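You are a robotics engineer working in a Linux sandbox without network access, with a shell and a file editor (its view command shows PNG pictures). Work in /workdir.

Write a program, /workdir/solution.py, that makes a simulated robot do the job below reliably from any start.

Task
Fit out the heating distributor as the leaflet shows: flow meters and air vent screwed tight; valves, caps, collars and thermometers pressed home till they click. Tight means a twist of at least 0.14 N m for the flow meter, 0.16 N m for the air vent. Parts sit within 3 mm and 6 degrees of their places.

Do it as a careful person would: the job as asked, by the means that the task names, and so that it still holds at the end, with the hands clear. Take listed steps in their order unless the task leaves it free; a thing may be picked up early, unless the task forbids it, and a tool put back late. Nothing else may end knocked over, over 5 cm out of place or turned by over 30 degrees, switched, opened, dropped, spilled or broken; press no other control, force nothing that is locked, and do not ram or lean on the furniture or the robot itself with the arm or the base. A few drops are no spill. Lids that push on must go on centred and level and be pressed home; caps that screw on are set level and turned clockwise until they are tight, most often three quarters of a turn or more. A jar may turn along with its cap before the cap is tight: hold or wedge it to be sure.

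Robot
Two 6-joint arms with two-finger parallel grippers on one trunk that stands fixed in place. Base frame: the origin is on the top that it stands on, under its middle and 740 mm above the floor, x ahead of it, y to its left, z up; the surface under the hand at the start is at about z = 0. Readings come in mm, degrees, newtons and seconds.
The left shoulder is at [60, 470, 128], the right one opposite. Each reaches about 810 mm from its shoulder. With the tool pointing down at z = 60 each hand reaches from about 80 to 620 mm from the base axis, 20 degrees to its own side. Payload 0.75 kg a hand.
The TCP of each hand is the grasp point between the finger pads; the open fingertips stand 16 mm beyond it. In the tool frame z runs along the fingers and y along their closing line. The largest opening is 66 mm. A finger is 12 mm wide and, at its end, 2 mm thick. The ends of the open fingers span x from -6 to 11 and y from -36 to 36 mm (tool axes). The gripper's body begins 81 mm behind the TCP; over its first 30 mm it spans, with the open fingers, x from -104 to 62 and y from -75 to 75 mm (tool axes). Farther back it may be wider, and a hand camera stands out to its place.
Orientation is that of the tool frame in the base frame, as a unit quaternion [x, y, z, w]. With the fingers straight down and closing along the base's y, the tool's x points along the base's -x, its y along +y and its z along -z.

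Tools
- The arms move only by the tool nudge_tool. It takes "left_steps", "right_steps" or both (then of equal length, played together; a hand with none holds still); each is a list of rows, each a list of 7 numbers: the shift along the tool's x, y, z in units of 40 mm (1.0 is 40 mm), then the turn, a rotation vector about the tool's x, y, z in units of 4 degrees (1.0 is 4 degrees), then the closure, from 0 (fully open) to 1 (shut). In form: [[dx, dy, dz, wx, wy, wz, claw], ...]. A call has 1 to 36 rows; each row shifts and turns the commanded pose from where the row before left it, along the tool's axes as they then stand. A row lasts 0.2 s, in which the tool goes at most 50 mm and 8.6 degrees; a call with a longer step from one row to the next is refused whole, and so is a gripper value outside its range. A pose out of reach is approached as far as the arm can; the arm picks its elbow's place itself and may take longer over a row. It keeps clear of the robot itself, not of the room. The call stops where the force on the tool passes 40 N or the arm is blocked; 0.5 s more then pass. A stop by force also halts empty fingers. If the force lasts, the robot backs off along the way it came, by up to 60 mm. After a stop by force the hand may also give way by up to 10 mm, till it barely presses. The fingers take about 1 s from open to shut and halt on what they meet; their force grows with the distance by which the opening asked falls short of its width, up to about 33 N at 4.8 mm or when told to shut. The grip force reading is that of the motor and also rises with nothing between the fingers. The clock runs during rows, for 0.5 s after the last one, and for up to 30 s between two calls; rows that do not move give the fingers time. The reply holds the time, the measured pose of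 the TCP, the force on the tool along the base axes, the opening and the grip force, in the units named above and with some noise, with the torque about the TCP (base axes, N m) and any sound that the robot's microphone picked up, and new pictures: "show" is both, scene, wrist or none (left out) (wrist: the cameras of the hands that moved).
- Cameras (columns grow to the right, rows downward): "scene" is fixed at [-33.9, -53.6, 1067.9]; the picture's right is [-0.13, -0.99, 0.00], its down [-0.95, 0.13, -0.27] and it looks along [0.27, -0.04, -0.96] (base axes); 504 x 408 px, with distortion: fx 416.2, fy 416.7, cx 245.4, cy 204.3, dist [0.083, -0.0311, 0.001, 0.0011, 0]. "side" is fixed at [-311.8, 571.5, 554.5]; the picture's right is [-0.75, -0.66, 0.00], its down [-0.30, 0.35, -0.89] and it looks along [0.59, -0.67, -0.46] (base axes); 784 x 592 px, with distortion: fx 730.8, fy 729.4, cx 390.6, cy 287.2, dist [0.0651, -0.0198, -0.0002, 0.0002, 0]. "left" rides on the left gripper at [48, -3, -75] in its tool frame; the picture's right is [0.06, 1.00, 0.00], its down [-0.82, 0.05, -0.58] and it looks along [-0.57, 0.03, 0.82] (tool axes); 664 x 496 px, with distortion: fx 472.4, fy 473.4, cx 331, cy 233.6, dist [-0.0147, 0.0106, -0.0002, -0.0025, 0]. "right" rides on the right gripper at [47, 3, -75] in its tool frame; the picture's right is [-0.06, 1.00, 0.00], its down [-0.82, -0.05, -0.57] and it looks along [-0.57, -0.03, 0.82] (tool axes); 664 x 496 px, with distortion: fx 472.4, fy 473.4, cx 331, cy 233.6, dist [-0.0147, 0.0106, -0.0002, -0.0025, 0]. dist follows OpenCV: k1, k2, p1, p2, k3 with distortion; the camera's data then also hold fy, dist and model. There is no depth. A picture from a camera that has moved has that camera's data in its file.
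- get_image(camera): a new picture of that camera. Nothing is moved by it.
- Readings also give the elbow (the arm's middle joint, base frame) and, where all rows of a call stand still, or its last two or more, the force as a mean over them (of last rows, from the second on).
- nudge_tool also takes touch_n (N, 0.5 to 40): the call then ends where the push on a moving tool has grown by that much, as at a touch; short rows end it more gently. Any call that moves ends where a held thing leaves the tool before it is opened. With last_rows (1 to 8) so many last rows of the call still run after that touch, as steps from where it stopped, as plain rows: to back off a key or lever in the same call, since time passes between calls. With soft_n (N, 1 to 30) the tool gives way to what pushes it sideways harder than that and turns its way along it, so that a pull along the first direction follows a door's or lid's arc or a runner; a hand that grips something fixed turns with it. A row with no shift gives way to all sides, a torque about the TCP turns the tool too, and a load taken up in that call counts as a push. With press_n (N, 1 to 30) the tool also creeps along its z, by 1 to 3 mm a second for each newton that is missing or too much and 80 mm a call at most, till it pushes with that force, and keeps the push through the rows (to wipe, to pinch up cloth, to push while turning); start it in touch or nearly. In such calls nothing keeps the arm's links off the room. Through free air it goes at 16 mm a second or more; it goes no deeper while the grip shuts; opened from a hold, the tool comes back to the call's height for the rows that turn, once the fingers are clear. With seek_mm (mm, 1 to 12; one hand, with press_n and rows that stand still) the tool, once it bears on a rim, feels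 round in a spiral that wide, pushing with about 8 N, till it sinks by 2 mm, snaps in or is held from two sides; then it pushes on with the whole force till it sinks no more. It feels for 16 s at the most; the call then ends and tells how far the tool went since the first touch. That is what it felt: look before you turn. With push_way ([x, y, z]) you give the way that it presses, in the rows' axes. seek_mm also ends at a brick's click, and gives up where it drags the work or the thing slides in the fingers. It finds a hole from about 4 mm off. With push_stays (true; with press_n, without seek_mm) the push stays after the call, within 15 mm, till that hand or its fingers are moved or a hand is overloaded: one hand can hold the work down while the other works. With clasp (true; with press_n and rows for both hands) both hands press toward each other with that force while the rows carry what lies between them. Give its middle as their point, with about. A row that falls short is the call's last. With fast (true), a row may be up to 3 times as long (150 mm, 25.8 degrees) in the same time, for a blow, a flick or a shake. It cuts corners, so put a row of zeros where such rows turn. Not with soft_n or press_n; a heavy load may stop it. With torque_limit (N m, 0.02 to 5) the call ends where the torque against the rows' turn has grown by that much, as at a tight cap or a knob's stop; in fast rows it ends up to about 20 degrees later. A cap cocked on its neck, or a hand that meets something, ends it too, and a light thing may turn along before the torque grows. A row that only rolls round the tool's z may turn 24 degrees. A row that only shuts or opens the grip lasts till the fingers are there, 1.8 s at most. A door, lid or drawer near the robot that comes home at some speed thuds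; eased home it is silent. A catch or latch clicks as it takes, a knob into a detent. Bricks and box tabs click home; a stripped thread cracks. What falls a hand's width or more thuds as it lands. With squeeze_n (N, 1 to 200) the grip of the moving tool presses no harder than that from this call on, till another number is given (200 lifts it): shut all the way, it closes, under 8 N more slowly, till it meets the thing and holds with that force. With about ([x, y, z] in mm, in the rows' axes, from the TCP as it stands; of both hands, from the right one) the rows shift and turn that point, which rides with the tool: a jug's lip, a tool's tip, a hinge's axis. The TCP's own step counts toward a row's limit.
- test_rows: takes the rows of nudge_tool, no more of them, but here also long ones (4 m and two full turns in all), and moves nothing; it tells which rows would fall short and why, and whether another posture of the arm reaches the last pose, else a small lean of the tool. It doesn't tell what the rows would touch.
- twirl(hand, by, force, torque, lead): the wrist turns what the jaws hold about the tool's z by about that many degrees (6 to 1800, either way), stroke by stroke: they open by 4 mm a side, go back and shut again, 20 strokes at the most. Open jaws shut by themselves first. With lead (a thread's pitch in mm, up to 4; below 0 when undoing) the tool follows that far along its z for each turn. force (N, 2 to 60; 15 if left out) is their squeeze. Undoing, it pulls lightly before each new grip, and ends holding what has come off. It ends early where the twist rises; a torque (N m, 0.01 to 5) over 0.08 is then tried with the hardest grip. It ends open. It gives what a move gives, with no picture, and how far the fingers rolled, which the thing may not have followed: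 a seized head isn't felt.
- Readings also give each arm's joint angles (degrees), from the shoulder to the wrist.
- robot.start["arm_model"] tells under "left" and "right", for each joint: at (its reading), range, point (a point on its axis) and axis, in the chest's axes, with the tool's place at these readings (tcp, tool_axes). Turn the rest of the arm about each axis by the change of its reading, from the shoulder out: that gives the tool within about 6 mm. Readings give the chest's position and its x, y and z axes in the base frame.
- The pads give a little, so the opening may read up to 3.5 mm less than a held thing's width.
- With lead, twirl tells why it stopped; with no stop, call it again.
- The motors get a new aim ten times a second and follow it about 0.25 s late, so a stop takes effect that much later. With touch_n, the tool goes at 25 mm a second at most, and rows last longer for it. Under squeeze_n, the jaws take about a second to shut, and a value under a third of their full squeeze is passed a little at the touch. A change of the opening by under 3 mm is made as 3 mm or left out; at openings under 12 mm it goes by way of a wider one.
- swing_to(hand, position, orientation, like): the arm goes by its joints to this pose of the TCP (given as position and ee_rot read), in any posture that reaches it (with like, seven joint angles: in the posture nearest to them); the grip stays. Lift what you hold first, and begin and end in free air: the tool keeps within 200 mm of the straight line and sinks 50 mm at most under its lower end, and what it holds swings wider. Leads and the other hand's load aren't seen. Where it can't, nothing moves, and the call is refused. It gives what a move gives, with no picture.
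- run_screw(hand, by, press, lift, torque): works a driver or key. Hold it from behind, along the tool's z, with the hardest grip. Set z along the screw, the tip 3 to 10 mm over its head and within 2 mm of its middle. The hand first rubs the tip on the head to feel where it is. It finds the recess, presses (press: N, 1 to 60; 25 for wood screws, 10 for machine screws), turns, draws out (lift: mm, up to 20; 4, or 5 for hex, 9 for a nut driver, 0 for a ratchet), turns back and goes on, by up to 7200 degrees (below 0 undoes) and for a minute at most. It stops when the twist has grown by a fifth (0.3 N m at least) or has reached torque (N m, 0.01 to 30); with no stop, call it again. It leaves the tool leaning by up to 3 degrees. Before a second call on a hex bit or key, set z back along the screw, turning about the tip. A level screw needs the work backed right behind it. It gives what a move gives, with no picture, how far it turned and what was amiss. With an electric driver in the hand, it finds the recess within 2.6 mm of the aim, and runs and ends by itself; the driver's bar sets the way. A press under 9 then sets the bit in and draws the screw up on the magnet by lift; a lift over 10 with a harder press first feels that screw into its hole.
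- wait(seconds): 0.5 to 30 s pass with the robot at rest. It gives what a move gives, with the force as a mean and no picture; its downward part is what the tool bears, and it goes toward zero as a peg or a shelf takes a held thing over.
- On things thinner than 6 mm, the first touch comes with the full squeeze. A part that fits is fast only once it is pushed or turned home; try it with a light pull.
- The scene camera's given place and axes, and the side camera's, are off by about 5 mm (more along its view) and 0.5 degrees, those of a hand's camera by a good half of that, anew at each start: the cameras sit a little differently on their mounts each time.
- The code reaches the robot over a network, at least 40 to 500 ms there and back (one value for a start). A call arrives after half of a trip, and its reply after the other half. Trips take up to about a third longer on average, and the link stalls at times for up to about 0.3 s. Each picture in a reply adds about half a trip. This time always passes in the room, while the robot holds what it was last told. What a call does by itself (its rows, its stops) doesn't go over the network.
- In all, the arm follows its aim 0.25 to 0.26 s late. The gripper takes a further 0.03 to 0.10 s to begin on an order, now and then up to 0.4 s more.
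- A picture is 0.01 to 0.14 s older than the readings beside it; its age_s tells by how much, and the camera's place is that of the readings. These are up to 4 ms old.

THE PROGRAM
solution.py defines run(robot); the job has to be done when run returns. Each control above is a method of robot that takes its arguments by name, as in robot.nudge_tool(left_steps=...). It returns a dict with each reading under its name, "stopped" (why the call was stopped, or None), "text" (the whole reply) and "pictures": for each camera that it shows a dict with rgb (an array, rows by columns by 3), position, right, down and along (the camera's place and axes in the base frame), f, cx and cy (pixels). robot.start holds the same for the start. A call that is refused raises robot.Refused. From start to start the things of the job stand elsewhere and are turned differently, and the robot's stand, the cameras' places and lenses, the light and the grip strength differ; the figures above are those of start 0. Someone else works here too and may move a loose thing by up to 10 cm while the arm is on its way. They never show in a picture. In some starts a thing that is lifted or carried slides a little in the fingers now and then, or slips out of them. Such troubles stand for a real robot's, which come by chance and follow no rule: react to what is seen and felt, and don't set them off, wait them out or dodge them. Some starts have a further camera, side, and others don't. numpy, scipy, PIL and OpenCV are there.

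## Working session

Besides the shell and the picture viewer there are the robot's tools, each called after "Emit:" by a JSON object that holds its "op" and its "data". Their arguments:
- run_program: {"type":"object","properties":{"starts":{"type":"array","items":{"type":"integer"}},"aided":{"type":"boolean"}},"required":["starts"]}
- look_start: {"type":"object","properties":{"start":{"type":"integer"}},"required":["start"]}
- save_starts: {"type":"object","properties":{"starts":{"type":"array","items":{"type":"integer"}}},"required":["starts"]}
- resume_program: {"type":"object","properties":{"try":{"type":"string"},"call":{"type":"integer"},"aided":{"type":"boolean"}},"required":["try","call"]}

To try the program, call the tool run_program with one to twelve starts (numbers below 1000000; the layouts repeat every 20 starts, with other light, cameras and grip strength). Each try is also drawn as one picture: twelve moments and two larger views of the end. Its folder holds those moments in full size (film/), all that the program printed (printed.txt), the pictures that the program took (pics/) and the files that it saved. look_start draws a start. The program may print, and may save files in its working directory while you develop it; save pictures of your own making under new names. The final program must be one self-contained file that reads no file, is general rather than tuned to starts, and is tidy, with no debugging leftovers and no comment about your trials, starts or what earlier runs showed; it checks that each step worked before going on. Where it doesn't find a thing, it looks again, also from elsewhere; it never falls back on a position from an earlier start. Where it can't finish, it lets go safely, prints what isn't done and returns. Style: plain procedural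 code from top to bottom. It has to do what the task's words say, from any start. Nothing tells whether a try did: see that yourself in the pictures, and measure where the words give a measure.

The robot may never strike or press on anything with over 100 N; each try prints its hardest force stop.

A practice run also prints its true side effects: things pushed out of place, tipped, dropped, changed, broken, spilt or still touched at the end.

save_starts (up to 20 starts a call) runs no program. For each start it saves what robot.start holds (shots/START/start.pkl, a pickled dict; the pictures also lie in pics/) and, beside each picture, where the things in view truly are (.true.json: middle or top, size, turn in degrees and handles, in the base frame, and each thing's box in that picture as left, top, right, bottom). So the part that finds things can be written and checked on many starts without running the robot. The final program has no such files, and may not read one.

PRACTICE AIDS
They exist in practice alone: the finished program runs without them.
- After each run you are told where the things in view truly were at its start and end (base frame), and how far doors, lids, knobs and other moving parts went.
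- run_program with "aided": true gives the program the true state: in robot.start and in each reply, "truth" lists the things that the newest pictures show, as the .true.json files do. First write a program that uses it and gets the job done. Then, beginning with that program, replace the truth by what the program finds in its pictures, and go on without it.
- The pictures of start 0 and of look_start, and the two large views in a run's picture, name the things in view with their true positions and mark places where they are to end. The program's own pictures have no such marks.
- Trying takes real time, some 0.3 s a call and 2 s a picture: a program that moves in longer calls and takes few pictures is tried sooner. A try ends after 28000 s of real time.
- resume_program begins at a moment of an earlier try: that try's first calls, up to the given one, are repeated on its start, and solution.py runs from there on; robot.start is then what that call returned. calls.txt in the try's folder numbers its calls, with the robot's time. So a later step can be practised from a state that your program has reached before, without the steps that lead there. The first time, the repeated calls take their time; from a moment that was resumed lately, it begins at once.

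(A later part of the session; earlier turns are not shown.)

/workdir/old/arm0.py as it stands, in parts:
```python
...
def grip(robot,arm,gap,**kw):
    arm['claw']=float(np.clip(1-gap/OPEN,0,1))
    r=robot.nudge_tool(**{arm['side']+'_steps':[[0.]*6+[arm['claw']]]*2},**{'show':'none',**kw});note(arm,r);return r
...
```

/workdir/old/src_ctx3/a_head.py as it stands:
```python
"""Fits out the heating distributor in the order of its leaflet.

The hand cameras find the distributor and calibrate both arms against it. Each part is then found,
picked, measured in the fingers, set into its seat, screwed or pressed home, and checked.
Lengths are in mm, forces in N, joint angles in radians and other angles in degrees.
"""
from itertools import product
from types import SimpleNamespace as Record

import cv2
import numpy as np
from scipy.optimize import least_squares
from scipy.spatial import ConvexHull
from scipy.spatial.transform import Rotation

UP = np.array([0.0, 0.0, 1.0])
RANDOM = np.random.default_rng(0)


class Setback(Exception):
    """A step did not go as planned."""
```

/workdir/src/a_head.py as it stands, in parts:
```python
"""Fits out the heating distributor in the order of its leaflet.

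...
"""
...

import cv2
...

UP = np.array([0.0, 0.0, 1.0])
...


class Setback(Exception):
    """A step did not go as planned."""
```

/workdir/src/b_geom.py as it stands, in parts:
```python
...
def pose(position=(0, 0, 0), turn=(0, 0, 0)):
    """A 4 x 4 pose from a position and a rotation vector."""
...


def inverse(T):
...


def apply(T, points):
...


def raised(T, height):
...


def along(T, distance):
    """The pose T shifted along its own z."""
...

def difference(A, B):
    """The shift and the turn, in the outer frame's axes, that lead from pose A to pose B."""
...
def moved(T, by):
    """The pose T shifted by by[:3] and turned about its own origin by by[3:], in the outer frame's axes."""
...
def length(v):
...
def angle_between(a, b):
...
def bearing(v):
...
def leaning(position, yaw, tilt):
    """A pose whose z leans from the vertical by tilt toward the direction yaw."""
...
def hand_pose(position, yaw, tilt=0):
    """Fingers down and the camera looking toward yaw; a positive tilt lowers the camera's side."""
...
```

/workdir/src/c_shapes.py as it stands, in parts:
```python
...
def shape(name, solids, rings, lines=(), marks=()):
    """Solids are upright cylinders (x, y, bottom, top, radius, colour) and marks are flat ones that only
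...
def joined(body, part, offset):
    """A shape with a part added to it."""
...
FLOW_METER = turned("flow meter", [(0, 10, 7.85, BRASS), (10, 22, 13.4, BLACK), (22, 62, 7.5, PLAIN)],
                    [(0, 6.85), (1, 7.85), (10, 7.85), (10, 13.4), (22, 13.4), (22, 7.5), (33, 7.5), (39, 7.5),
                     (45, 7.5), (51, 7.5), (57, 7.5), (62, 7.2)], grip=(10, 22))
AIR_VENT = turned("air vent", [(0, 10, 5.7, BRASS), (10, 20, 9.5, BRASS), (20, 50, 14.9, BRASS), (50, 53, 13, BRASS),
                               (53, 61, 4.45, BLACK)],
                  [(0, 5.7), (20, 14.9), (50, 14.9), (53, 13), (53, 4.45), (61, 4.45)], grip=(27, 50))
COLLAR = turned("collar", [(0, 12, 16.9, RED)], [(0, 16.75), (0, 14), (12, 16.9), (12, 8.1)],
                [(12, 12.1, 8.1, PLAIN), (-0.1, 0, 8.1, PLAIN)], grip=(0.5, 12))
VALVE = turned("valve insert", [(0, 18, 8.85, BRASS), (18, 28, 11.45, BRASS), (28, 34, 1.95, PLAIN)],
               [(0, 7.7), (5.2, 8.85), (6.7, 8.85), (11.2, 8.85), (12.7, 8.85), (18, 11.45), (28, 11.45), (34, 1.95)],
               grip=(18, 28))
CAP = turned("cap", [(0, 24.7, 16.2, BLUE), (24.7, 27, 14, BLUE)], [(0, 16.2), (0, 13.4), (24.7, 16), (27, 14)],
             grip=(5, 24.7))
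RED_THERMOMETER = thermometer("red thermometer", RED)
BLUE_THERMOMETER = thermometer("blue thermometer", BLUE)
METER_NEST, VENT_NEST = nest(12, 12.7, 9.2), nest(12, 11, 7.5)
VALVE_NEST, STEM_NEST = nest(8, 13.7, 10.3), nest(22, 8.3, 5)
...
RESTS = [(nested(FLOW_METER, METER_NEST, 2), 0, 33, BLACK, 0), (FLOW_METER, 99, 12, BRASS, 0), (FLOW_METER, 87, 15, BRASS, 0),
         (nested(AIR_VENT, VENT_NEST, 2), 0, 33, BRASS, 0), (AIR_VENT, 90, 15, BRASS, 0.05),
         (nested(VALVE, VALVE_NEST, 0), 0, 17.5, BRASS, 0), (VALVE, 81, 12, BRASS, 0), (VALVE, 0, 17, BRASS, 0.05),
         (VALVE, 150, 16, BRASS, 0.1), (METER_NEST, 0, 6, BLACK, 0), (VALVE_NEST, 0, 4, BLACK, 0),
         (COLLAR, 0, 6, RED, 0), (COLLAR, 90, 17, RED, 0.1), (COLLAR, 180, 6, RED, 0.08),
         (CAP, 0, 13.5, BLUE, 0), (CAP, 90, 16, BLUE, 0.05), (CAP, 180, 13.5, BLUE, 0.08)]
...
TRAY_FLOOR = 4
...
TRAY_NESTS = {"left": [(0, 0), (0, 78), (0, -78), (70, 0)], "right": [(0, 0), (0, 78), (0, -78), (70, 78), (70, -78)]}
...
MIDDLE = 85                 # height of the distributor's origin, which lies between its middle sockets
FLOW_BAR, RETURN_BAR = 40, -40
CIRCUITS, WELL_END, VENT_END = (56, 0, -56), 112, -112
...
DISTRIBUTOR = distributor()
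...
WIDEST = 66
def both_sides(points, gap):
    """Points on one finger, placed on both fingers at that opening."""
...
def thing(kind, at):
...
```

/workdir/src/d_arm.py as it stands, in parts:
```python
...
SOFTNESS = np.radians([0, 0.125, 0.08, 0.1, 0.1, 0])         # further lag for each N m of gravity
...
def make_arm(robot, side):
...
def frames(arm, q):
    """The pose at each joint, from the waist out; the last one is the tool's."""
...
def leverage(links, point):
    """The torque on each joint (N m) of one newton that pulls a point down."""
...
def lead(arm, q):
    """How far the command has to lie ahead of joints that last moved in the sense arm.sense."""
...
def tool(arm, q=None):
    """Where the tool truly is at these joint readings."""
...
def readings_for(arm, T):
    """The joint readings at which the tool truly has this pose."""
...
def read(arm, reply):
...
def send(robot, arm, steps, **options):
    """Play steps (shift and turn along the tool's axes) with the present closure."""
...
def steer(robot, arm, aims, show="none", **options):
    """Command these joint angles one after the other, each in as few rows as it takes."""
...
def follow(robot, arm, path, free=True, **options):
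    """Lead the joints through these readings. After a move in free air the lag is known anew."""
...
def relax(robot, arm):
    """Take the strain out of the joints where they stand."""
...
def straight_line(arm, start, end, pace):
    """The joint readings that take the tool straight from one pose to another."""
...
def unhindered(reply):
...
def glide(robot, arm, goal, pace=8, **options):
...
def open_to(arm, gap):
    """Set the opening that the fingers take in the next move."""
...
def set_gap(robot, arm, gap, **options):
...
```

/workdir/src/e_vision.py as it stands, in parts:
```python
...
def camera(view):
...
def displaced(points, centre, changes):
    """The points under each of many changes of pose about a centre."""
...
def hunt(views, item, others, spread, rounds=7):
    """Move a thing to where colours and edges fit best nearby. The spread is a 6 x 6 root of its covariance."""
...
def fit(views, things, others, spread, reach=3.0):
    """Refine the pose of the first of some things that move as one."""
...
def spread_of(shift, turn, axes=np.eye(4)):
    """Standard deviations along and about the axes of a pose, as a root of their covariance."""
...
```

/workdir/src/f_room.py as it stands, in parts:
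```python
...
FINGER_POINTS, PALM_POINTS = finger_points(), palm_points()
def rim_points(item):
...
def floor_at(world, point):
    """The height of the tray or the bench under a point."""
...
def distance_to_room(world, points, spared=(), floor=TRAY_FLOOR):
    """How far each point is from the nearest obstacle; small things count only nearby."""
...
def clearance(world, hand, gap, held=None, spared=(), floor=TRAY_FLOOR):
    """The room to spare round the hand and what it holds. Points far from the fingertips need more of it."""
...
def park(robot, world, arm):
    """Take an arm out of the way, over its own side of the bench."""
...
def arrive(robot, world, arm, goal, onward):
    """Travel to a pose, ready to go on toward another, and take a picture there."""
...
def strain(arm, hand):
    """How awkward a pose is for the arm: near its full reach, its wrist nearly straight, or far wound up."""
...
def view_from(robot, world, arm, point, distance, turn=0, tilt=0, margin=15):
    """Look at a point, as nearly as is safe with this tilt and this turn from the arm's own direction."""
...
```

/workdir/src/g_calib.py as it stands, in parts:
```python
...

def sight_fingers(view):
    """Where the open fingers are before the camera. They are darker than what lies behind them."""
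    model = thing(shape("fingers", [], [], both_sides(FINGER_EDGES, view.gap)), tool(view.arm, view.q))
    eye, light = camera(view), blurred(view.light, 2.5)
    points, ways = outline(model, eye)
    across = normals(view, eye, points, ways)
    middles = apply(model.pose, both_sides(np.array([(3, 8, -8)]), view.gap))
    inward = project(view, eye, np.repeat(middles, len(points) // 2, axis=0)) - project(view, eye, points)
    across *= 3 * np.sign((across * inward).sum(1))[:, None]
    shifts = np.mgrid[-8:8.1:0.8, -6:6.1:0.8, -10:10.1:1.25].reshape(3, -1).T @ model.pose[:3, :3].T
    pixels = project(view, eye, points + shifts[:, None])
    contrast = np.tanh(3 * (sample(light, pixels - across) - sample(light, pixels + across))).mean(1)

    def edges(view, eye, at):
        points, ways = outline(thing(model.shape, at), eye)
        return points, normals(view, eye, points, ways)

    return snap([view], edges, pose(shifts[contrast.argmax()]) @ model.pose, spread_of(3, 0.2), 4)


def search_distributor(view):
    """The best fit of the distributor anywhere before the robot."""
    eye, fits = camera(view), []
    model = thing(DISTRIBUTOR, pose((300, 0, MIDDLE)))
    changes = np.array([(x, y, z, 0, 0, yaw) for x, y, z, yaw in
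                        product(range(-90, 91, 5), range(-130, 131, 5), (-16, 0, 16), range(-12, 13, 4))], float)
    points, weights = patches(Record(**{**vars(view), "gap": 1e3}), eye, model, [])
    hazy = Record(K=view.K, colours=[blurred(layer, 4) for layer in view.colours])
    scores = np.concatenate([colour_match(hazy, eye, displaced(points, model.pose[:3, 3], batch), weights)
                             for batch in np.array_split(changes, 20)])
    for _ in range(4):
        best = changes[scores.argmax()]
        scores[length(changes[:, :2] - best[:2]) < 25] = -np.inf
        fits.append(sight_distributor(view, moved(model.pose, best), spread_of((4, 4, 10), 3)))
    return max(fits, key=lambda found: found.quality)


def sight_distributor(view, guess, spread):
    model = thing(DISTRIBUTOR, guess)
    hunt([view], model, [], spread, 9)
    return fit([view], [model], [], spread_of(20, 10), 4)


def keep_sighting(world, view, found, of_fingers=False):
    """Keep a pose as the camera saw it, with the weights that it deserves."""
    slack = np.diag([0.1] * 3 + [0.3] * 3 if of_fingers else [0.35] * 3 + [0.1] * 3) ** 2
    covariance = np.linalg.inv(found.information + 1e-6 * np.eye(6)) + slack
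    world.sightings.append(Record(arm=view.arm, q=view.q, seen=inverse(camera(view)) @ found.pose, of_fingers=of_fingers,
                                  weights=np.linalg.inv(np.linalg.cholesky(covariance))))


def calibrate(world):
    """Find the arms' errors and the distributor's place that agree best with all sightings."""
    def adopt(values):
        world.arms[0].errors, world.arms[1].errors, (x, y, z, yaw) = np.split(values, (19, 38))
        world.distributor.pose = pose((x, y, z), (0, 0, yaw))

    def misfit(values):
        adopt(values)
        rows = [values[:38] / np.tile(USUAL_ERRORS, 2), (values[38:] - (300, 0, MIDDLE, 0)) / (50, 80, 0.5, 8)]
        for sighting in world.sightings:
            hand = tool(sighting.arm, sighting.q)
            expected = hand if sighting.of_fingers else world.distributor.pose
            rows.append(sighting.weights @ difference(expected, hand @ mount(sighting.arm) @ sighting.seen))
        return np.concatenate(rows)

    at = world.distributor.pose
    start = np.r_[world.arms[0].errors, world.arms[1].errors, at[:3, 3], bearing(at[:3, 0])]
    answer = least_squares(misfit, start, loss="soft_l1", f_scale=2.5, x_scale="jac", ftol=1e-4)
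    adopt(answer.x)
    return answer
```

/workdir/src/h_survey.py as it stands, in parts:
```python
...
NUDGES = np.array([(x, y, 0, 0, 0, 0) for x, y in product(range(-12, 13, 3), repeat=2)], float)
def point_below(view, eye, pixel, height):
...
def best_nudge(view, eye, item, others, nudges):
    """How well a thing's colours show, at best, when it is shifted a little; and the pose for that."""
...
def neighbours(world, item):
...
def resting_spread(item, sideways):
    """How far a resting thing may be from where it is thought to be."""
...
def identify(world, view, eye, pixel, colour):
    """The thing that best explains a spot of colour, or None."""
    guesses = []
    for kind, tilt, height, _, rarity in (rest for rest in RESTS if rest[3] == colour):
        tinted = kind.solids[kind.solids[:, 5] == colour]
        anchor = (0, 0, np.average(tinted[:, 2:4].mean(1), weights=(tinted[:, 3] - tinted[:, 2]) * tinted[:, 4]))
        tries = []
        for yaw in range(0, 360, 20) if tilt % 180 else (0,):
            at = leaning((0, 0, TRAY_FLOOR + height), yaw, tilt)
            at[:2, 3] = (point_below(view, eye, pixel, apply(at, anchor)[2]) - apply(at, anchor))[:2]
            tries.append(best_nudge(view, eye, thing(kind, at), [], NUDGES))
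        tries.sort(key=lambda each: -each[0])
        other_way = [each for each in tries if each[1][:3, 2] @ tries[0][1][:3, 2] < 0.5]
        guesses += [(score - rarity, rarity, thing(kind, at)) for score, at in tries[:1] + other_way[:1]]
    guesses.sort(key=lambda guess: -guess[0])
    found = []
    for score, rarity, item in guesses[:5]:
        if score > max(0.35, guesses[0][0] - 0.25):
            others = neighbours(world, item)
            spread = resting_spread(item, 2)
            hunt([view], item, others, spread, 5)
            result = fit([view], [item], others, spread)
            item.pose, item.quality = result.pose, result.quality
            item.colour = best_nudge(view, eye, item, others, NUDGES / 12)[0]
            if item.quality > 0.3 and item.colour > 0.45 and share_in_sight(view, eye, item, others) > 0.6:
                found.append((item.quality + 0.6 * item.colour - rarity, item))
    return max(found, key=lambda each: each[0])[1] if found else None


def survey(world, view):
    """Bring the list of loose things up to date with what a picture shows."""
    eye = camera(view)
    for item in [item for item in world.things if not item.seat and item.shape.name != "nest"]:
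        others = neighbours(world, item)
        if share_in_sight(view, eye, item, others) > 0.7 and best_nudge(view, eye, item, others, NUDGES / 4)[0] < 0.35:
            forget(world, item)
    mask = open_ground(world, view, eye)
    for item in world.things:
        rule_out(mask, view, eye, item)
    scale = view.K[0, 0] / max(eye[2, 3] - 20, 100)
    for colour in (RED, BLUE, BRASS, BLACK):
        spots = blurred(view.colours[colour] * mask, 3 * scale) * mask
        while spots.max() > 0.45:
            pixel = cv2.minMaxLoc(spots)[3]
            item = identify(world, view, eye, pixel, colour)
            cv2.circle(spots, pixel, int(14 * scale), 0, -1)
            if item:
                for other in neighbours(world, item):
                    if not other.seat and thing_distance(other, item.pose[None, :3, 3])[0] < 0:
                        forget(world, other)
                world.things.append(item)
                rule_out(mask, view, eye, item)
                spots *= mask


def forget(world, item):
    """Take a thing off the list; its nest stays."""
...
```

```bash
cd /workdir; python3 - <<'E'
def sub(f,a,b,n=1):
    s=open(f).read(); assert s.count(a)>=1,(f,a); open(f,'w').write(s.replace(a,b) if n==0 else s.replace(a,b,n))
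f='src/g_calib.py'
sub(f,'''

def sight_fingers(view):''','''
# The looks at the distributor: how far along it, distance, turn and tilt of the hand, and the room to keep.
CALIBRATION_LOOKS = [(-40, 200, -70, -10, 30), (-30, 190, 40, 10, 25), (40, 190, 0, 25, 20), (-50, 170, 150, -50, 20),
                     (-50, 170, -110, -45, 20), (-60, 170, -60, 35, 20), (-30, 170, 80, -40, 20)]


def sight_fingers(view):''')
sub(f,'''def search_distributor(view):
    """The best fit of the distributor anywhere before the robot."""
    eye, fits = camera(view), []
    model = thing(DISTRIBUTOR, pose((300, 0, MIDDLE)))
    changes = np.array([(x, y, z, 0, 0, yaw) for x, y, z, yaw in
                        product(range(-90, 91, 5), range(-130, 131, 5), (-16, 0, 16), range(-12, 13, 4))], float)
''','''def search_distributor(world, view):
    """The best fit of the distributor anywhere near where it is thought to be."""
    eye, fits = camera(view), []
    model = thing(world.distributor.shape, world.distributor.pose)
    changes = np.array([(x, y, z, 0, 0, yaw) for x, y, z, yaw in
                        product(range(-100, 101, 5), range(-130, 131, 5), (-16, 0, 16), range(-12, 13, 4))], float)
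''')
sub(f,'''sight_distributor(view, moved(''','''sight_distributor(world, view, moved(''')
sub(f,'''def sight_distributor(view, guess, spread):
    model = thing(DISTRIBUTOR, guess)
''','''def sight_distributor(world, view, guess, spread):
    model = thing(world.distributor.shape, guess)
''')
sub(f,'''def keep_sighting(''','''def find_distributor(robot, world, arm):
    """Look for the distributor from well above, and from other places if it does not show."""
    inward = -np.sign(arm.shoulder[1])
    for x, y, turn in ((0, 0, -20), (0, -60, 20), (0, 70, -20), (-60, 0, 0), (60, 0, -50)):
        point = world.distributor.pose[:3, 3] + (x, y * inward, 0)
        view = view_from(robot, world, arm, point, 270, turn * inward, 10, 50)
        found = search_distributor(world, view)
        if found.quality > 0.45:
            return view, found
    raise Setback("the distributor is not to be seen")


def keep_sighting(''')
sub(f,'''    adopt(answer.x)
    return answer
''','''    adopt(answer.x)
    return np.sqrt(np.mean(answer.fun ** 2))


def calibrate_arms(robot, world):
    """Show each hand camera the distributor and its own fingers from many postures."""
    world.sightings = []
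    for arm in world.arms:
        inward = -np.sign(arm.shoulder[1])
        open_to(arm, WIDEST)
        view, found = find_distributor(robot, world, arm)
        if not world.sightings:
            world.distributor.pose = found.pose
        for count, next_look in enumerate(CALIBRATION_LOOKS + [None], 1):
            fingers = sight_fingers(view)
            if fingers.quality > 0.62:
                keep_sighting(world, view, fingers, of_fingers=True)
            if found.quality > 0.45:
                keep_sighting(world, view, found)
                misfit = calibrate(world)
            if next_look:
                y, distance, turn, tilt, margin = next_look
                point = apply(world.distributor.pose, (0, y * inward, 0))
                view = view_from(robot, world, arm, point, distance, turn * inward, tilt, margin)
                found = sight_distributor(world, view, world.distributor.pose, spread_of(6 / count, 2 / count))
        if sum(sighting.arm is arm and not sighting.of_fingers for sighting in world.sightings) < 6 or misfit > 2:
            raise Setback("the looks at the distributor do not agree")
''')
f='src/h_survey.py'
sub(f,'''            at = leaning((0, 0, TRAY_FLOOR + height), yaw, tilt)
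''','''            at = leaning((0, 0, floor + height), yaw, tilt)
''')
sub(f,'''    guesses = []
''','''    guesses, floor = [], floor_at(world, point_below(view, eye, pixel, 15))
''')
sub(f,'''if not item.seat and item.shape.name != "nest"]''','''if item.shape.name != "nest"]''')
sub(f,'''if not other.seat and thing_distance''','''if thing_distance''')
s=open(f).read()
s+='''

def place_trays(world):
    """Tell where the trays are from the nests that were found."""
    nests = [item.pose[:2, 3] for item in world.things if item.shape.nest or item.shape.name == "nest"]
    for side, tray in world.trays.items():
        drawn = apply(tray, np.c_[TRAY_NESTS[side], np.zeros(len(TRAY_NESTS[side]))])

        def misses(changes):
            changes = np.insert(np.atleast_2d(changes), [2, 2, 2], 0, axis=1)
            gaps = length(displaced(drawn, tray[:3, 3], changes)[:, :, None, :2] - np.reshape(nests, (-1, 2)))
            return np.c_[gaps.min(2, initial=12), changes[:, [0, 1, 5]] / (25, 25, 5)]

        changes = np.array(list(product(range(-100, 101, 5), range(-100, 101, 5), range(-12, 13, 3))), float)
        x, y, yaw = least_squares(lambda change: misses(change)[0], changes[(misses(changes) ** 2).sum(1).argmin()]).x
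        world.trays[side] = moved(tray, (x, y, 0, 0, 0, yaw))


def survey_tray(robot, world, arm, distance=330, turn=0):
    open_to(arm, WIDEST)
    for y in (-60, 60):
        point = apply(world.trays[arm.side], (0, y * np.sign(arm.shoulder[1]), 10))
        survey(world, view_from(robot, world, arm, point, distance, turn))
    place_trays(world)


def loose(world, kind):
    return [item for item in world.things if item.shape.bare is kind]


def search_for(robot, world, kind):
    """Look over the trays and the rest of the bench, again and from other sides, till such a part shows."""
    arms = sorted(world.arms, key=lambda arm: arm.side != kind.tray)
    spots = [(arms[0], x, y) for x, y in ((330, 255), (330, 375), (200, 110), (400, 110))]
    spots += [(arms[1], x, y) for x, y in ((200, 110), (400, 110), (330, 300))] + [(arms[0], 190, 280), (arms[0], 320, 500)]
    for (distance, turn), (arm, x, y) in product(((300, 0), (220, 60), (220, -60)), spots):
        if loose(world, kind):
            return
        open_to(arm, WIDEST)
        point = np.array([x, world.middle + y * np.sign(arm.shoulder[1]), 10])
        survey(world, view_from(robot, world, arm, point, distance, turn))
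    if not loose(world, kind):
        raise Failure(f"no {kind.name} is to be found")
'''
open(f,'w').write(s)
sub('src/a_head.py','''    """A step did not go as planned."""
''','''    """A step did not go as planned, and is worth another try."""


class Failure(Exception):
    """The job cannot be finished."""
''')
sub('src/c_shapes.py','''METER_NEST, VENT_NEST =''','''for part in (FLOW_METER, AIR_VENT, COLLAR, VALVE, CAP, RED_THERMOMETER, BLUE_THERMOMETER):
    part.tray = "left" if part in (VALVE, CAP, BLUE_THERMOMETER) else "right"
METER_NEST, VENT_NEST =''')
sub('src/c_shapes.py','''"left" if part in (VALVE, CAP, BLUE_THERMOMETER) else "right"''','''"left" if part.name in ("valve insert", "cap", "blue thermometer") else "right"''')
E
cat > src/i_plan.py <<'E'


# ---------------------------------------------------------------- seats and grasps

PAD = np.array([4.0, 0, 9.0])        # the middle of the finger pads, in the tool frame
TIP = np.array([4.5, 0, 17])         # the middle between the fingertips
TIPS = FINGER_POINTS[FINGER_POINTS[:, 2] > -10]


def seat(kind, x, y, mouth, rest, home, twist=None, shoulder=None, straddle=10):
    """A part's place on the distributor. Its foot enters at the height mouth, is let go at rest and ends at home.
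    It is screwed tight with a twist, or else pressed on its shoulder with the fingertips straddle apart."""
    return Record(shape=kind, x=x, y=y, mouth=mouth, rest=rest, home=home, twist=twist, shoulder=shoulder,
                  straddle=straddle, foot=None, done=False)


def leaflet():
    """The seats, step by step as the leaflet numbers them."""
    return [[seat(FLOW_METER, FLOW_BAR, y, 84, 79.5, 74, twist=0.14) for y in CIRCUITS],
            [seat(AIR_VENT, FLOW_BAR, VENT_END, 84, 78.5, 74.5, twist=0.16)],
            [seat(COLLAR, FLOW_BAR, y, 136, 92, 90, shoulder=12, straddle=22) for y in CIRCUITS],
            [seat(VALVE, RETURN_BAR, y, 90, 76, 72, shoulder=28) for y in CIRCUITS],
            [seat(CAP, RETURN_BAR, y, 106, 87, 85.5, shoulder=27) for y in CIRCUITS],
            [seat(RED_THERMOMETER, FLOW_BAR, WELL_END, 94, 79, 74.5, shoulder=33)],
            [seat(BLUE_THERMOMETER, RETURN_BAR, WELL_END, 94, 79, 74.5, shoulder=33)]]


def over(world, place, height):
    return apply(world.distributor.pose, (place.x, place.y, height - MIDDLE))


def seated(world, place, foot, spin=0):
    """The pose of a part over its seat, with its foot at that height."""
    return world.distributor.pose @ pose((place.x, place.y, foot + place.shape.half - MIDDLE), (0, 0, spin))


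def assembly(world, without=None):
    """The distributor's shape with the parts that are in their seats."""
    body = DISTRIBUTOR
    for place in sum(world.steps, []):
        if place.foot is not None and place is not without:
            body = joined(body, place.shape, (place.x, place.y, place.foot + place.shape.half - MIDDLE))
    return body


def note_foot(world, place, foot):
    place.foot = foot
    world.distributor.shape = assembly(world)


def grasp(kind, lean):
    """The hand in a part's frame, leaning by that much from the part's axis."""
    hand = hand_pose((0, 0, 0), 0, lean) @ pose(-PAD)
    if abs(lean) > 70:
        return raised(hand, kind.grip.mean())
    return raised(hand, kind.grip[0] + 1 - apply(hand, TIPS)[:, 2].min())


def stands(item):
    return abs(item.pose[2, 2]) > 0.97


def gripping(world, item, lean, spin):
    """The hand that takes a resting thing, and by how much it is raised to keep the fingertips off the floor."""
    middle, axis = item.pose[:3, 3], item.pose[:3, 2]
    frame = leaning(middle, 0, 180 * (axis[2] < 0)) if stands(item) else leaning(middle, bearing(axis), angle_between(axis, UP))
    hand = frame @ pose(turn=(0, 0, spin)) @ grasp(item.shape.bare, lean)
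    lift = max(0, floor_at(world, middle) + 1.3 - apply(hand, both_sides(TIPS, item.shape.bare.width + 14))[:, 2].min())
    return raised(hand, lift), lift


def cheapest(offers, room, enough=4.0):
    """Of offers (cost first), the one that is cheapest once a lack of room is counted in; or None."""
    best = None
    for offer in sorted((offer for offer in offers if np.isfinite(offer[0])), key=lambda offer: offer[0]):
        if best and offer[0] >= best[0]:
            break
        spare = room(*offer[1:])
        cost = offer[0] + 4 * (1 - min(spare, enough) / enough) ** 2
        if spare > 0 and (best is None or cost < best[0]):
            best = (cost, *offer[1:])
    return best


def room_to_grip(world, hand, gap, item=None):
    """The room to spare beside the open fingers on their way in; the fingertips may come close to the floor."""
    room = np.inf
    for back in (0, 12, 30):
        if room > 0:
            room = min(room, clearance(world, along(hand, -back), gap, spared=[item], floor=-4) + back / 10)
    return room


def plan_taking(world, arm, item, lean, spins=None):
    """How best to take a thing with this lean: (cost, spin, opening) or None."""
    offers = []
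    for spin in spins or (range(0, 360, 15) if stands(item) else (0, 180, 12, -12, 168, 192)):
        hand, lift = gripping(world, item, lean, spin)
        if hand[2, 2] < -0.55 and lift < 5:
            cost = strain(arm, hand) + (lift / 3) ** 2 + (0 if stands(item) or spin % 180 == 0 else 1.5)
            offers += [(cost + tight, spin, item.shape.bare.width + spare) for spare, tight in ((14, 0), (7, 1))]
    return cheapest(offers, lambda spin, gap: room_to_grip(world, gripping(world, item, lean, spin)[0], gap, item))


def plan_setting(world, arm, place, in_hand, wanted=None):
    """The turn at which a part, held as in_hand, is best set into its seat: (cost, spin) or None."""
    held = thing(place.shape, in_hand)

    def hand(foot, spin):
        return seated(world, place, foot, spin) @ inverse(in_hand)

    def room(spin):
        spare = clearance(world, hand(place.rest, spin), place.shape.width + 9)
        return spare if spare < 0 else min(spare, clearance(world, hand(place.mouth + 12, spin), place.shape.width, held) - 2)

    return cheapest([(strain(arm, hand(place.mouth + 12, spin)) + 0.1 * strain(arm, hand(place.rest, spin))
                      + (0 if wanted in (None, spin) else 2), spin) for spin in range(0, 360, 10)], room)


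def plan_move(world, item, places):
    """How best to bring a loose part to one of some seats in one go, or None."""
    best = None
    for lean, arm in product(sorted(range(-65, 66, 5), key=abs), world.arms):
        slant = (lean / 35) ** 2
        taking = (best is None or slant < best.cost) and plan_taking(world, arm, item, lean)
        for place in places if taking and (best is None or slant + taking[0] < best.cost) else ():
            setting = plan_setting(world, arm, place, inverse(grasp(place.shape, lean)))
            if setting and item.shape.nest is STEM_NEST:        # a dial keeps facing the robot
                skew = bearing(world.trays[place.shape.tray][:3, 0])
                taking = plan_taking(world, arm, item, lean, [setting[1] + skew]) or taking
            if setting and (best is None or slant + taking[0] + setting[0] < best.cost):
                best = Record(cost=slant + taking[0] + setting[0], item=item, arm=arm, lean=lean, spin=taking[1],
                              gap=taking[2], place=place, set_spin=setting[1])
    return best


def plan_pickup(world, item):
    """How best to take a thing only to lay it down another way round, or None."""
    plans = []
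    for arm, lean, sign in product(world.arms, (90, 75, 105, 60, 120, 45, 135), (1, -1)):
        taking = plan_taking(world, arm, item, lean * sign)
        if taking:
            plans.append(Record(cost=taking[0] + ((lean - 90) / 35) ** 2, item=item, arm=arm, lean=lean * sign,
                                spin=taking[1], gap=taking[2], place=None))
    return min(plans, key=lambda plan: plan.cost, default=None)


def plan_laying(world, arm):
    """The pose on a tray at which the held part is best put down, so that it is easy to take again; or None."""
    kind, offers = arm.held.shape, []
    lying = next(rest for rest in RESTS if rest[0] is kind and 0 < rest[1] < 120)
    rests = [lying] + [rest for rest in RESTS if rest[0] is kind and rest[1] == 0]
    for (_, tilt, height, *_), x, y in product(rests, range(-90, 91, 15), range(-105, 106, 15)):
        middle = apply(world.trays[arm.side], (x, y, TRAY_FLOOR + height))
        for turn, spin in product(range(-60, 61, 30), (0, 180)):
            at = leaning(middle, bearing(arm.shoulder - middle) + turn, tilt) @ pose(turn=(0, 0, spin))
            hand = at @ inverse(arm.held.pose)
            if hand[2, 2] < -0.55:
                offers.append((strain(arm, hand) + (turn / 60) ** 2 + (tilt > 0), at))

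    def room(at):
        part = thing(kind, at)
        spare = distance_to_room(world, rim_points(part), floor=-20).min() - 2
        for hand in (at @ inverse(arm.held.pose), gripping(world, part, 0 if stands(part) else -45, 180)[0]):
            spare = spare if spare < 0 else min(spare, room_to_grip(world, hand, kind.width + 14))
        return spare

    best = cheapest(offers, room, 6)
    return best and best[1]
E
cat > src/j_hands.py <<'E'


# ---------------------------------------------------------------- taking and setting

HOVER = 25          # how far over its seat's mouth a part is held for the last look


def refit(view, item, others, spread):
    """Find a thing again near where it was. The answer tells whether it is truly there."""
    hunt([view], item, others, spread, 5)
    found = fit([view], [item], others, spread)
    item.pose, item.quality = found.pose, found.quality
    item.colour = best_nudge(view, camera(view), item, others, NUDGES / 12)[0]
    return item.quality > 0.27 and item.colour > 0.3


def sight_held(view):
    """Measure how the part lies in the fingers. The answer is the part as it stands in the room."""
    arm = view.arm
    hand = tool(arm, view.q)
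    for shift, turn in ((1.5, 3), (5, 12)):
        item = thing(arm.held.shape, hand @ arm.held.pose)
        if refit(view, item, [], spread_of((shift, 0.4, shift), (1, turn, 1), hand)):
            arm.held.pose = inverse(hand) @ item.pose
            return item
    raise Setback("the part does not lie in the fingers as it should")


def track_distributor(world, view, others):
    """Follow the distributor, which may have slid on the bench."""
    for slack in (1, 3):
        model = thing(world.distributor.shape, world.distributor.pose)
        refit(view, model, others, spread_of((2.5 * slack, 2.5 * slack, 0.2), (0.03, 0.03, 0.8 * slack)))
        if model.quality > 0.35:
            world.distributor.pose = pose((*model.pose[:2, 3], MIDDLE), (0, 0, bearing(model.pose[:3, 0])))
            return model
    raise Setback("the distributor is not where it was")


def holds(arm):
    return arm.held is not None and arm.claw == 1 and -5 < arm.gap - arm.held.shape.width < 2


def take(robot, world, plan):
    """Look at a loose part from close by, close the fingers on it and lift it."""
    arm, item, kind = plan.arm, plan.item, plan.item.shape.bare
    open_to(arm, WIDEST)
    hand = gripping(world, item, plan.lean, plan.spin)[0]
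    view = arrive(robot, world, arm, along(hand, -55), hand)
    if not refit(view, item, neighbours(world, item), resting_spread(item, 2)):
        forget(world, item)
        raise Setback(f"the {kind.name} is not where it was")
    hand = gripping(world, item, plan.lean, plan.spin)[0]
    if room_to_grip(world, hand, plan.gap, item) < -1:
        raise Setback(f"no room for the fingers beside the {kind.name}")
    open_to(arm, plan.gap)
    glide(robot, arm, along(hand, -20))
    glide(robot, arm, hand, 5)
    arm.held = thing(kind, inverse(raised(tool(arm), 0)) @ hand @ inverse(grasp(kind, plan.lean)))
    arm.held.pose[1, 3] = 0
    forget(world, item)
    set_gap(robot, arm, 0)
    if holds(arm):
        glide(robot, arm, raised(tool(arm), 32))
    if not holds(arm):
        raise Setback(f"the fingers did not get the {kind.name}")


def let_go(robot, world, arm):
    """Open the fingers a little, without strain in the arm, and draw them back."""
    relax(robot, arm)
    set_gap(robot, arm, arm.held.shape.width + 9)
    arm.held = None
    hand = tool(arm)
    glide(robot, arm, raised(along(hand, -15), 20), 6)


def lay_down(robot, world, arm):
    """Put the held part on a free spot of the tray."""
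    at = plan_laying(world, arm)
    if at is None:
        raise Setback("no room to put the part down")
    hand = at @ inverse(arm.held.pose)
    part = sight_held(arrive(robot, world, arm, raised(hand, 40), hand))
    hand = at @ inverse(arm.held.pose)
    fingertips = apply(hand, both_sides(TIPS, arm.gap))[:, 2].min()
    glide(robot, arm, raised(hand, max(0.5, TRAY_FLOOR + 1 - fingertips)), 5, free=False)
    world.things.append(thing(part.shape, at))
    let_go(robot, world, arm)
    open_to(arm, WIDEST)
    survey(world, view_from(robot, world, arm, at[:3, 3], 200))


def foot_of(world, arm, place):
    """Where the held part's foot is: sideways from its seat's axis, and its height."""
    part = inverse(world.distributor.pose) @ tool(arm) @ arm.held.pose
    return apply(part, (0, 0, -place.shape.half)) - (place.x, place.y, -MIDDLE)


def line_up(robot, world, arm, place, spin):
    """Hold the part over its seat and measure both, till they agree with the plan. The answer is the spin."""
    for _ in range(4):
        setting = plan_setting(world, arm, place, arm.held.pose, spin)
        if setting is None:
            lay_down(robot, world, arm)
            raise Setback("the part could not be set as it was held")
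        spin = setting[1]
        planned = seated(world, place, place.mouth + HOVER, spin) @ inverse(arm.held.pose)
        view = arrive(robot, world, arm, planned, raised(planned, -HOVER))
        track_distributor(world, view, [sight_held(view)])
        change = difference(planned, seated(world, place, place.mouth + HOVER, spin) @ inverse(arm.held.pose))
        if length(change[:3]) < 5 and length(change[3:]) < 4:
            return spin
    raise Setback("the part does not keep still in the fingers")


def lower(robot, world, arm, place, spin, aside):
    """Lower the part into its seat by stages, so that it bears only lightly on what stops it. True if it went in."""
    def line(start, end, pace):
        start, end = (pose((*aside, 0)) @ seated(world, place, foot, spin) @ inverse(arm.held.pose) for foot in (start, end))
        return straight_line(arm, start, end, pace)

    unhindered(follow(robot, arm, line(place.mouth + HOVER - 4, place.mouth + 3, 4)))
    goal = foot = foot_of(world, arm, place)[2]
    while goal > place.rest - 1.5 and foot < goal + 3:
        goal = max(min(foot, place.mouth + 2) - 7, place.rest - 1.5)
        unhindered(follow(robot, arm, line(foot, goal, 1.5), free=False))
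        foot = foot_of(world, arm, place)[2]
    return foot < place.rest + min(2.5, (place.mouth - place.rest) / 2)


def set_in(robot, world, arm, place, spin):
    for aside in ((0, 0), (0, 0), (1, 0), (-0.5, 0.9), (-0.5, -0.9), (-1.6, 0), (0.8, 1.4), (0.8, -1.4)):
        spin = line_up(robot, world, arm, place, spin)
        clicks = arm.clicks
        if lower(robot, world, arm, place, spin, aside):
            place.done = arm.clicks > clicks and not place.twist
            note_foot(world, place, place.rest)
            let_go(robot, world, arm)
            return
        relax(robot, arm)
        glide(robot, arm, raised(tool(arm), place.mouth + 12 - foot_of(world, arm, place)[2]), 5)
    lay_down(robot, world, arm)
    raise Setback("the part did not go into its seat")
E
cat > src/k_fasten.py <<'E'


# ---------------------------------------------------------------- screwing and pressing

STROKE_PACE = 15        # degrees a row
TIGHT_MARGIN = 0.17     # N m beyond the twist that is asked for: the wrist's own friction shows in the reading


def check_seat(world, view, place):
    """Make sure in a picture that a part stands in its seat."""
    track_distributor(world, view, [])
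    part = thing(place.shape, seated(world, place, place.foot))
    rest = [thing(assembly(world, without=place), world.distributor.pose)]
    there = refit(view, part, rest, spread_of((1, 1, 1.5), 2))
    off = difference(seated(world, place, place.foot), part.pose)
    if not there or length(off[:2]) > 3 or length(off[3:5]) > 7:
        place.done = False
        note_foot(world, place, None)
        if there:
            world.things.append(part)
        raise Setback(f"the {place.shape.name} is not in its seat")
    return part


def screwing_hand(world, arm, place, foot, roll):
    """The upright hand round a part's grip, with its last joint at that angle."""
    height = foot + place.shape.half + place.shape.grip[0] + 2.5 + TIP[2]
    q = readings_for(arm, hand_pose(over(world, place, height), 0))
    return tool(arm, np.r_[q[:5], np.radians(roll)])


def free_rolls(world, arm, place, gap):
    """The longest sweep of the last joint in which the open fingers stay clear of the neighbours."""
    best, first = (0, 0), None
    for roll in range(-150, 151, 10):
        if clearance(world, screwing_hand(world, arm, place, place.home + 2, roll), gap) > 1:
            first = roll if first is None else first
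            best = max(best, (first, roll), key=lambda sweep: sweep[1] - sweep[0])
        else:
            first = None
    return best


def roll_by(robot, arm, angle, pace, sink=0.0, **options):
    rows = int(np.ceil(abs(angle) / pace))
    return send(robot, arm, [(0, 0, sink * angle / rows, 0, 0, angle / rows)] * rows + [(0,) * 6], **options)


def is_tight(robot, arm, place):
    """Turn on slowly and tell whether the twist rises to what is needed."""
    for _ in range(7):
        unhindered(roll_by(robot, arm, 2.5, 1.3))
        if arm.twist > place.twist + TIGHT_MARGIN:
            return True
    return False


def screw(robot, world, place):
    """Turn a part clockwise, stroke by stroke, till it is tight."""
    gap = place.shape.width + 8
    arm = min(world.arms, key=lambda arm: length(over(world, place, 100) - arm.shoulder))
    first, last = free_rolls(world, arm, place, gap)
    if last - first < 50:
        raise Setback("no room to turn the part")
    hand = screwing_hand(world, arm, place, place.foot, first)
    open_to(arm, WIDEST)
    check_seat(world, arrive(robot, world, arm, raised(hand, 45), hand), place)
    hand = screwing_hand(world, arm, place, place.foot, first)
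    open_to(arm, gap)
    glide(robot, arm, raised(hand, 18))
    glide(robot, arm, hand, 4)
    relax(robot, arm)
    top, turned_by = tool(arm)[2, 3] - place.foot, 0
    while turned_by < 2200 and not place.done:
        set_gap(robot, arm, 0)
        if abs(arm.gap + 1.2 - place.shape.width) > 2.5:
            raise Setback(f"the fingers did not get the {place.shape.name}")
        stopped = roll_by(robot, arm, last - 18 - np.degrees(arm.q[5]), STROKE_PACE, 0.0045, torque_limit=0.15)["stopped"]
        place.done = bool(stopped) and is_tight(robot, arm, place)
        turned_by += np.degrees(arm.q[5]) - first
        note_foot(world, place, max(place.home, tool(arm)[2, 3] - top))
        set_gap(robot, arm, gap)
        if not place.done:
            unhindered(roll_by(robot, arm, first - np.degrees(arm.q[5]), 23))
    arm.sense = np.zeros(6)
    arm.aim = arm.q + lead(arm, arm.q)
    glide(robot, arm, raised(tool(arm), 55))
    if not place.done:
        raise Setback(f"the {place.shape.name} does not come tight")
    note_foot(world, place, place.home)


def pressing_hand(world, place, foot, yaw, tilt):
    """The hand with its fingertips on the shoulder of a part whose foot is at that height."""
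    return hand_pose(over(world, place, foot + place.shoulder), yaw, tilt) @ pose(-TIP)


def press(robot, world, place):
    """Push a part down with the fingertips, harder and harder, till it clicks."""
    def room(arm, yaw, tilt):
        return clearance(world, pressing_hand(world, place, place.foot + 5, yaw, tilt), place.straddle) + 1

    best = cheapest([(strain(arm, pressing_hand(world, place, place.foot + 30, yaw, 0)), arm, yaw, 0)
                     for arm, yaw in product(world.arms, range(0, 360, 15))], room)
    if best is None:
        raise Setback("no room to press the part")
    _, arm, yaw, tilt = best
    hand = pressing_hand(world, place, place.foot, yaw, tilt)
    open_to(arm, WIDEST)
    check_seat(world, arrive(robot, world, arm, raised(hand, 42), hand), place)
    hand = pressing_hand(world, place, place.foot, yaw, tilt)
    open_to(arm, place.straddle)
    glide(robot, arm, raised(hand, 4), 5)
    q = readings_for(arm, pressing_hand(world, place, place.home, yaw, tilt))
    links, clicks = np.array(frames(arm, q)), arm.clicks
    give = SOFTNESS * leverage(links, apply(links[-1], TIP))
    for force in (12, 20, 27, 33, 38, 43):
        reply = steer(robot, arm, list(np.linspace(arm.aim, q + lead(arm, q) + force * give, 6)[1:]))
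        place.done = arm.clicks > clicks
        if place.done or reply["stopped"]:
            break
    relax(robot, arm)
    glide(robot, arm, raised(hand, 45))
    if not place.done:
        raise Setback(f"the {place.shape.name} did not click")
    note_foot(world, place, place.home)
E
cat > src/m_job.py <<'E'


# ---------------------------------------------------------------- the job

def fetch(robot, world, places):
    """Take a part for one of these empty seats; parts that lie come first, while there is most room."""
    kind = places[0].shape
    search_for(robot, world, kind)
    items = loose(world, kind)
    items = [item for item in items if not stands(item)] or items
    plans = [plan_move(world, item, places) for item in items]
    plan = min(filter(None, plans), key=lambda plan: plan.cost, default=None)
    if plan is None or plan.cost > 9:
        pickups = [plan_pickup(world, item) for item in items]
        plan = min(filter(None, pickups + [plan]), key=lambda plan: plan.cost + (0 if plan.place else 7), default=None)
    if plan is None:
        raise Setback(f"no way to take the {kind.name}")
    take(robot, world, plan)
    return plan


def advance(robot, world, step):
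    """Do the next thing that a step of the leaflet needs."""
    unfastened = [place for place in step if place.foot is not None and not place.done]
    empty = [place for place in step if place.foot is None]
    holding = [arm for arm in world.arms if arm.held]
    if holding:
        arm = holding[0]
        settings = [(plan_setting(world, arm, place, arm.held.pose), place) for place in empty]
        settings = [(*setting, place) for setting, place in settings if setting]
        if settings:
            _, spin, place = min(settings, key=lambda setting: setting[0])
            set_in(robot, world, arm, place, spin)
        else:
            lay_down(robot, world, arm)
    elif unfastened:
        (screw if unfastened[0].twist else press)(robot, world, unfastened[0])
    else:
        plan = fetch(robot, world, empty)
        if plan.place:
            set_in(robot, world, plan.arm, plan.place, plan.set_spin)
        else:
            lay_down(robot, world, plan.arm)


def back_off(robot, world):
    """Bring a hand that is down among the things straight up, empty unless it has a proper hold."""
    for arm in world.arms:
        if not arm.parked:
            relax(robot, arm)
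            if not holds(arm):
                arm.held = None
                set_gap(robot, arm, min(arm.gap + 9, WIDEST) if arm.claw == 1 else arm.gap)
            rise = min(70, 190 - tool(arm)[2, 3])
            if rise > 0:
                follow(robot, arm, straight_line(arm, tool(arm), raised(tool(arm), rise), 6))


def take_stock(robot, world, kind):
    """After a setback, see where the distributor and the loose parts now are."""
    back_off(robot, world)
    arm = next(arm for arm in world.arms if arm.side == kind.tray)
    arm = next((other for other in world.arms if other.held), arm)
    if not arm.held:
        open_to(arm, WIDEST)
    view, found = find_distributor(robot, world, arm)
    world.distributor.pose = pose((*found.pose[:2, 3], MIDDLE), (0, 0, bearing(found.pose[:3, 0])))
    if not arm.held:
        survey(world, view)
        survey_tray(robot, world, arm)


def get_ready(robot, world):
    for attempt in range(3):
        try:
            for arm in world.arms:
                park(robot, world, arm)
            calibrate_arms(robot, world)
            world.middle = world.distributor.pose[1, 3]
            world.trays = {arm.side: pose((332, world.middle + 315 * np.sign(arm.shoulder[1]), 0)) for arm in world.arms}
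            for arm in world.arms[::-1]:
                survey_tray(robot, world, arm)
            return
        except (Setback, robot.Refused) as trouble:
            print("Setback:", trouble)
            back_off(robot, world)
    raise Failure("the arms could not be calibrated")


def do_step(robot, world, step):
    """Work at a step of the leaflet till all its parts are home."""
    in_doubt = False
    for _ in range(12 + 5 * len(step)):
        try:
            if in_doubt:
                take_stock(robot, world, step[0].shape)
            advance(robot, world, step)
            in_doubt = False
        except (Setback, robot.Refused) as trouble:
            print("Setback:", trouble)
            in_doubt = True
        if all(place.done for place in step) and not in_doubt:
            return
    raise Failure(f"the {step[0].shape.name} could not be fitted")


def withdraw(robot, world):
    """Put down what is still held and take the hands away."""
    back_off(robot, world)
    for arm in world.arms:
        try:
            if arm.held:
                lay_down(robot, world, arm)
            park(robot, world, arm)
        except (Setback, robot.Refused) as trouble:
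            print("Setback:", trouble)


def make_world(robot):
    return Record(arms=[make_arm(robot, side) for side in ("left", "right")], sightings=[], things=[], trays={}, middle=0,
                  distributor=thing(DISTRIBUTOR, pose((305, 0, MIDDLE))), steps=leaflet())


def run(robot):
    world = make_world(robot)
    try:
        get_ready(robot, world)
        for step in world.steps:
            do_step(robot, world, step)
    except Failure as failure:
        print("Stopped:", failure)
    withdraw(robot, world)
    left = [place.shape.name for place in sum(world.steps, []) if not place.done]
    print("Not done: " + ", ".join(left) if left else "The distributor is fitted out.")
E
python3 -c "import lib"; grep -n "DISTRIBUTOR\b" src/*.py | head -20
```

```text
src/c_shapes.py:122:DISTRIBUTOR = distributor()
src/i_plan.py:39:    body = DISTRIBUTOR
src/m_job.py:121:                  distributor=thing(DISTRIBUTOR, pose((305, 0, MIDDLE))), steps=leaflet())
```

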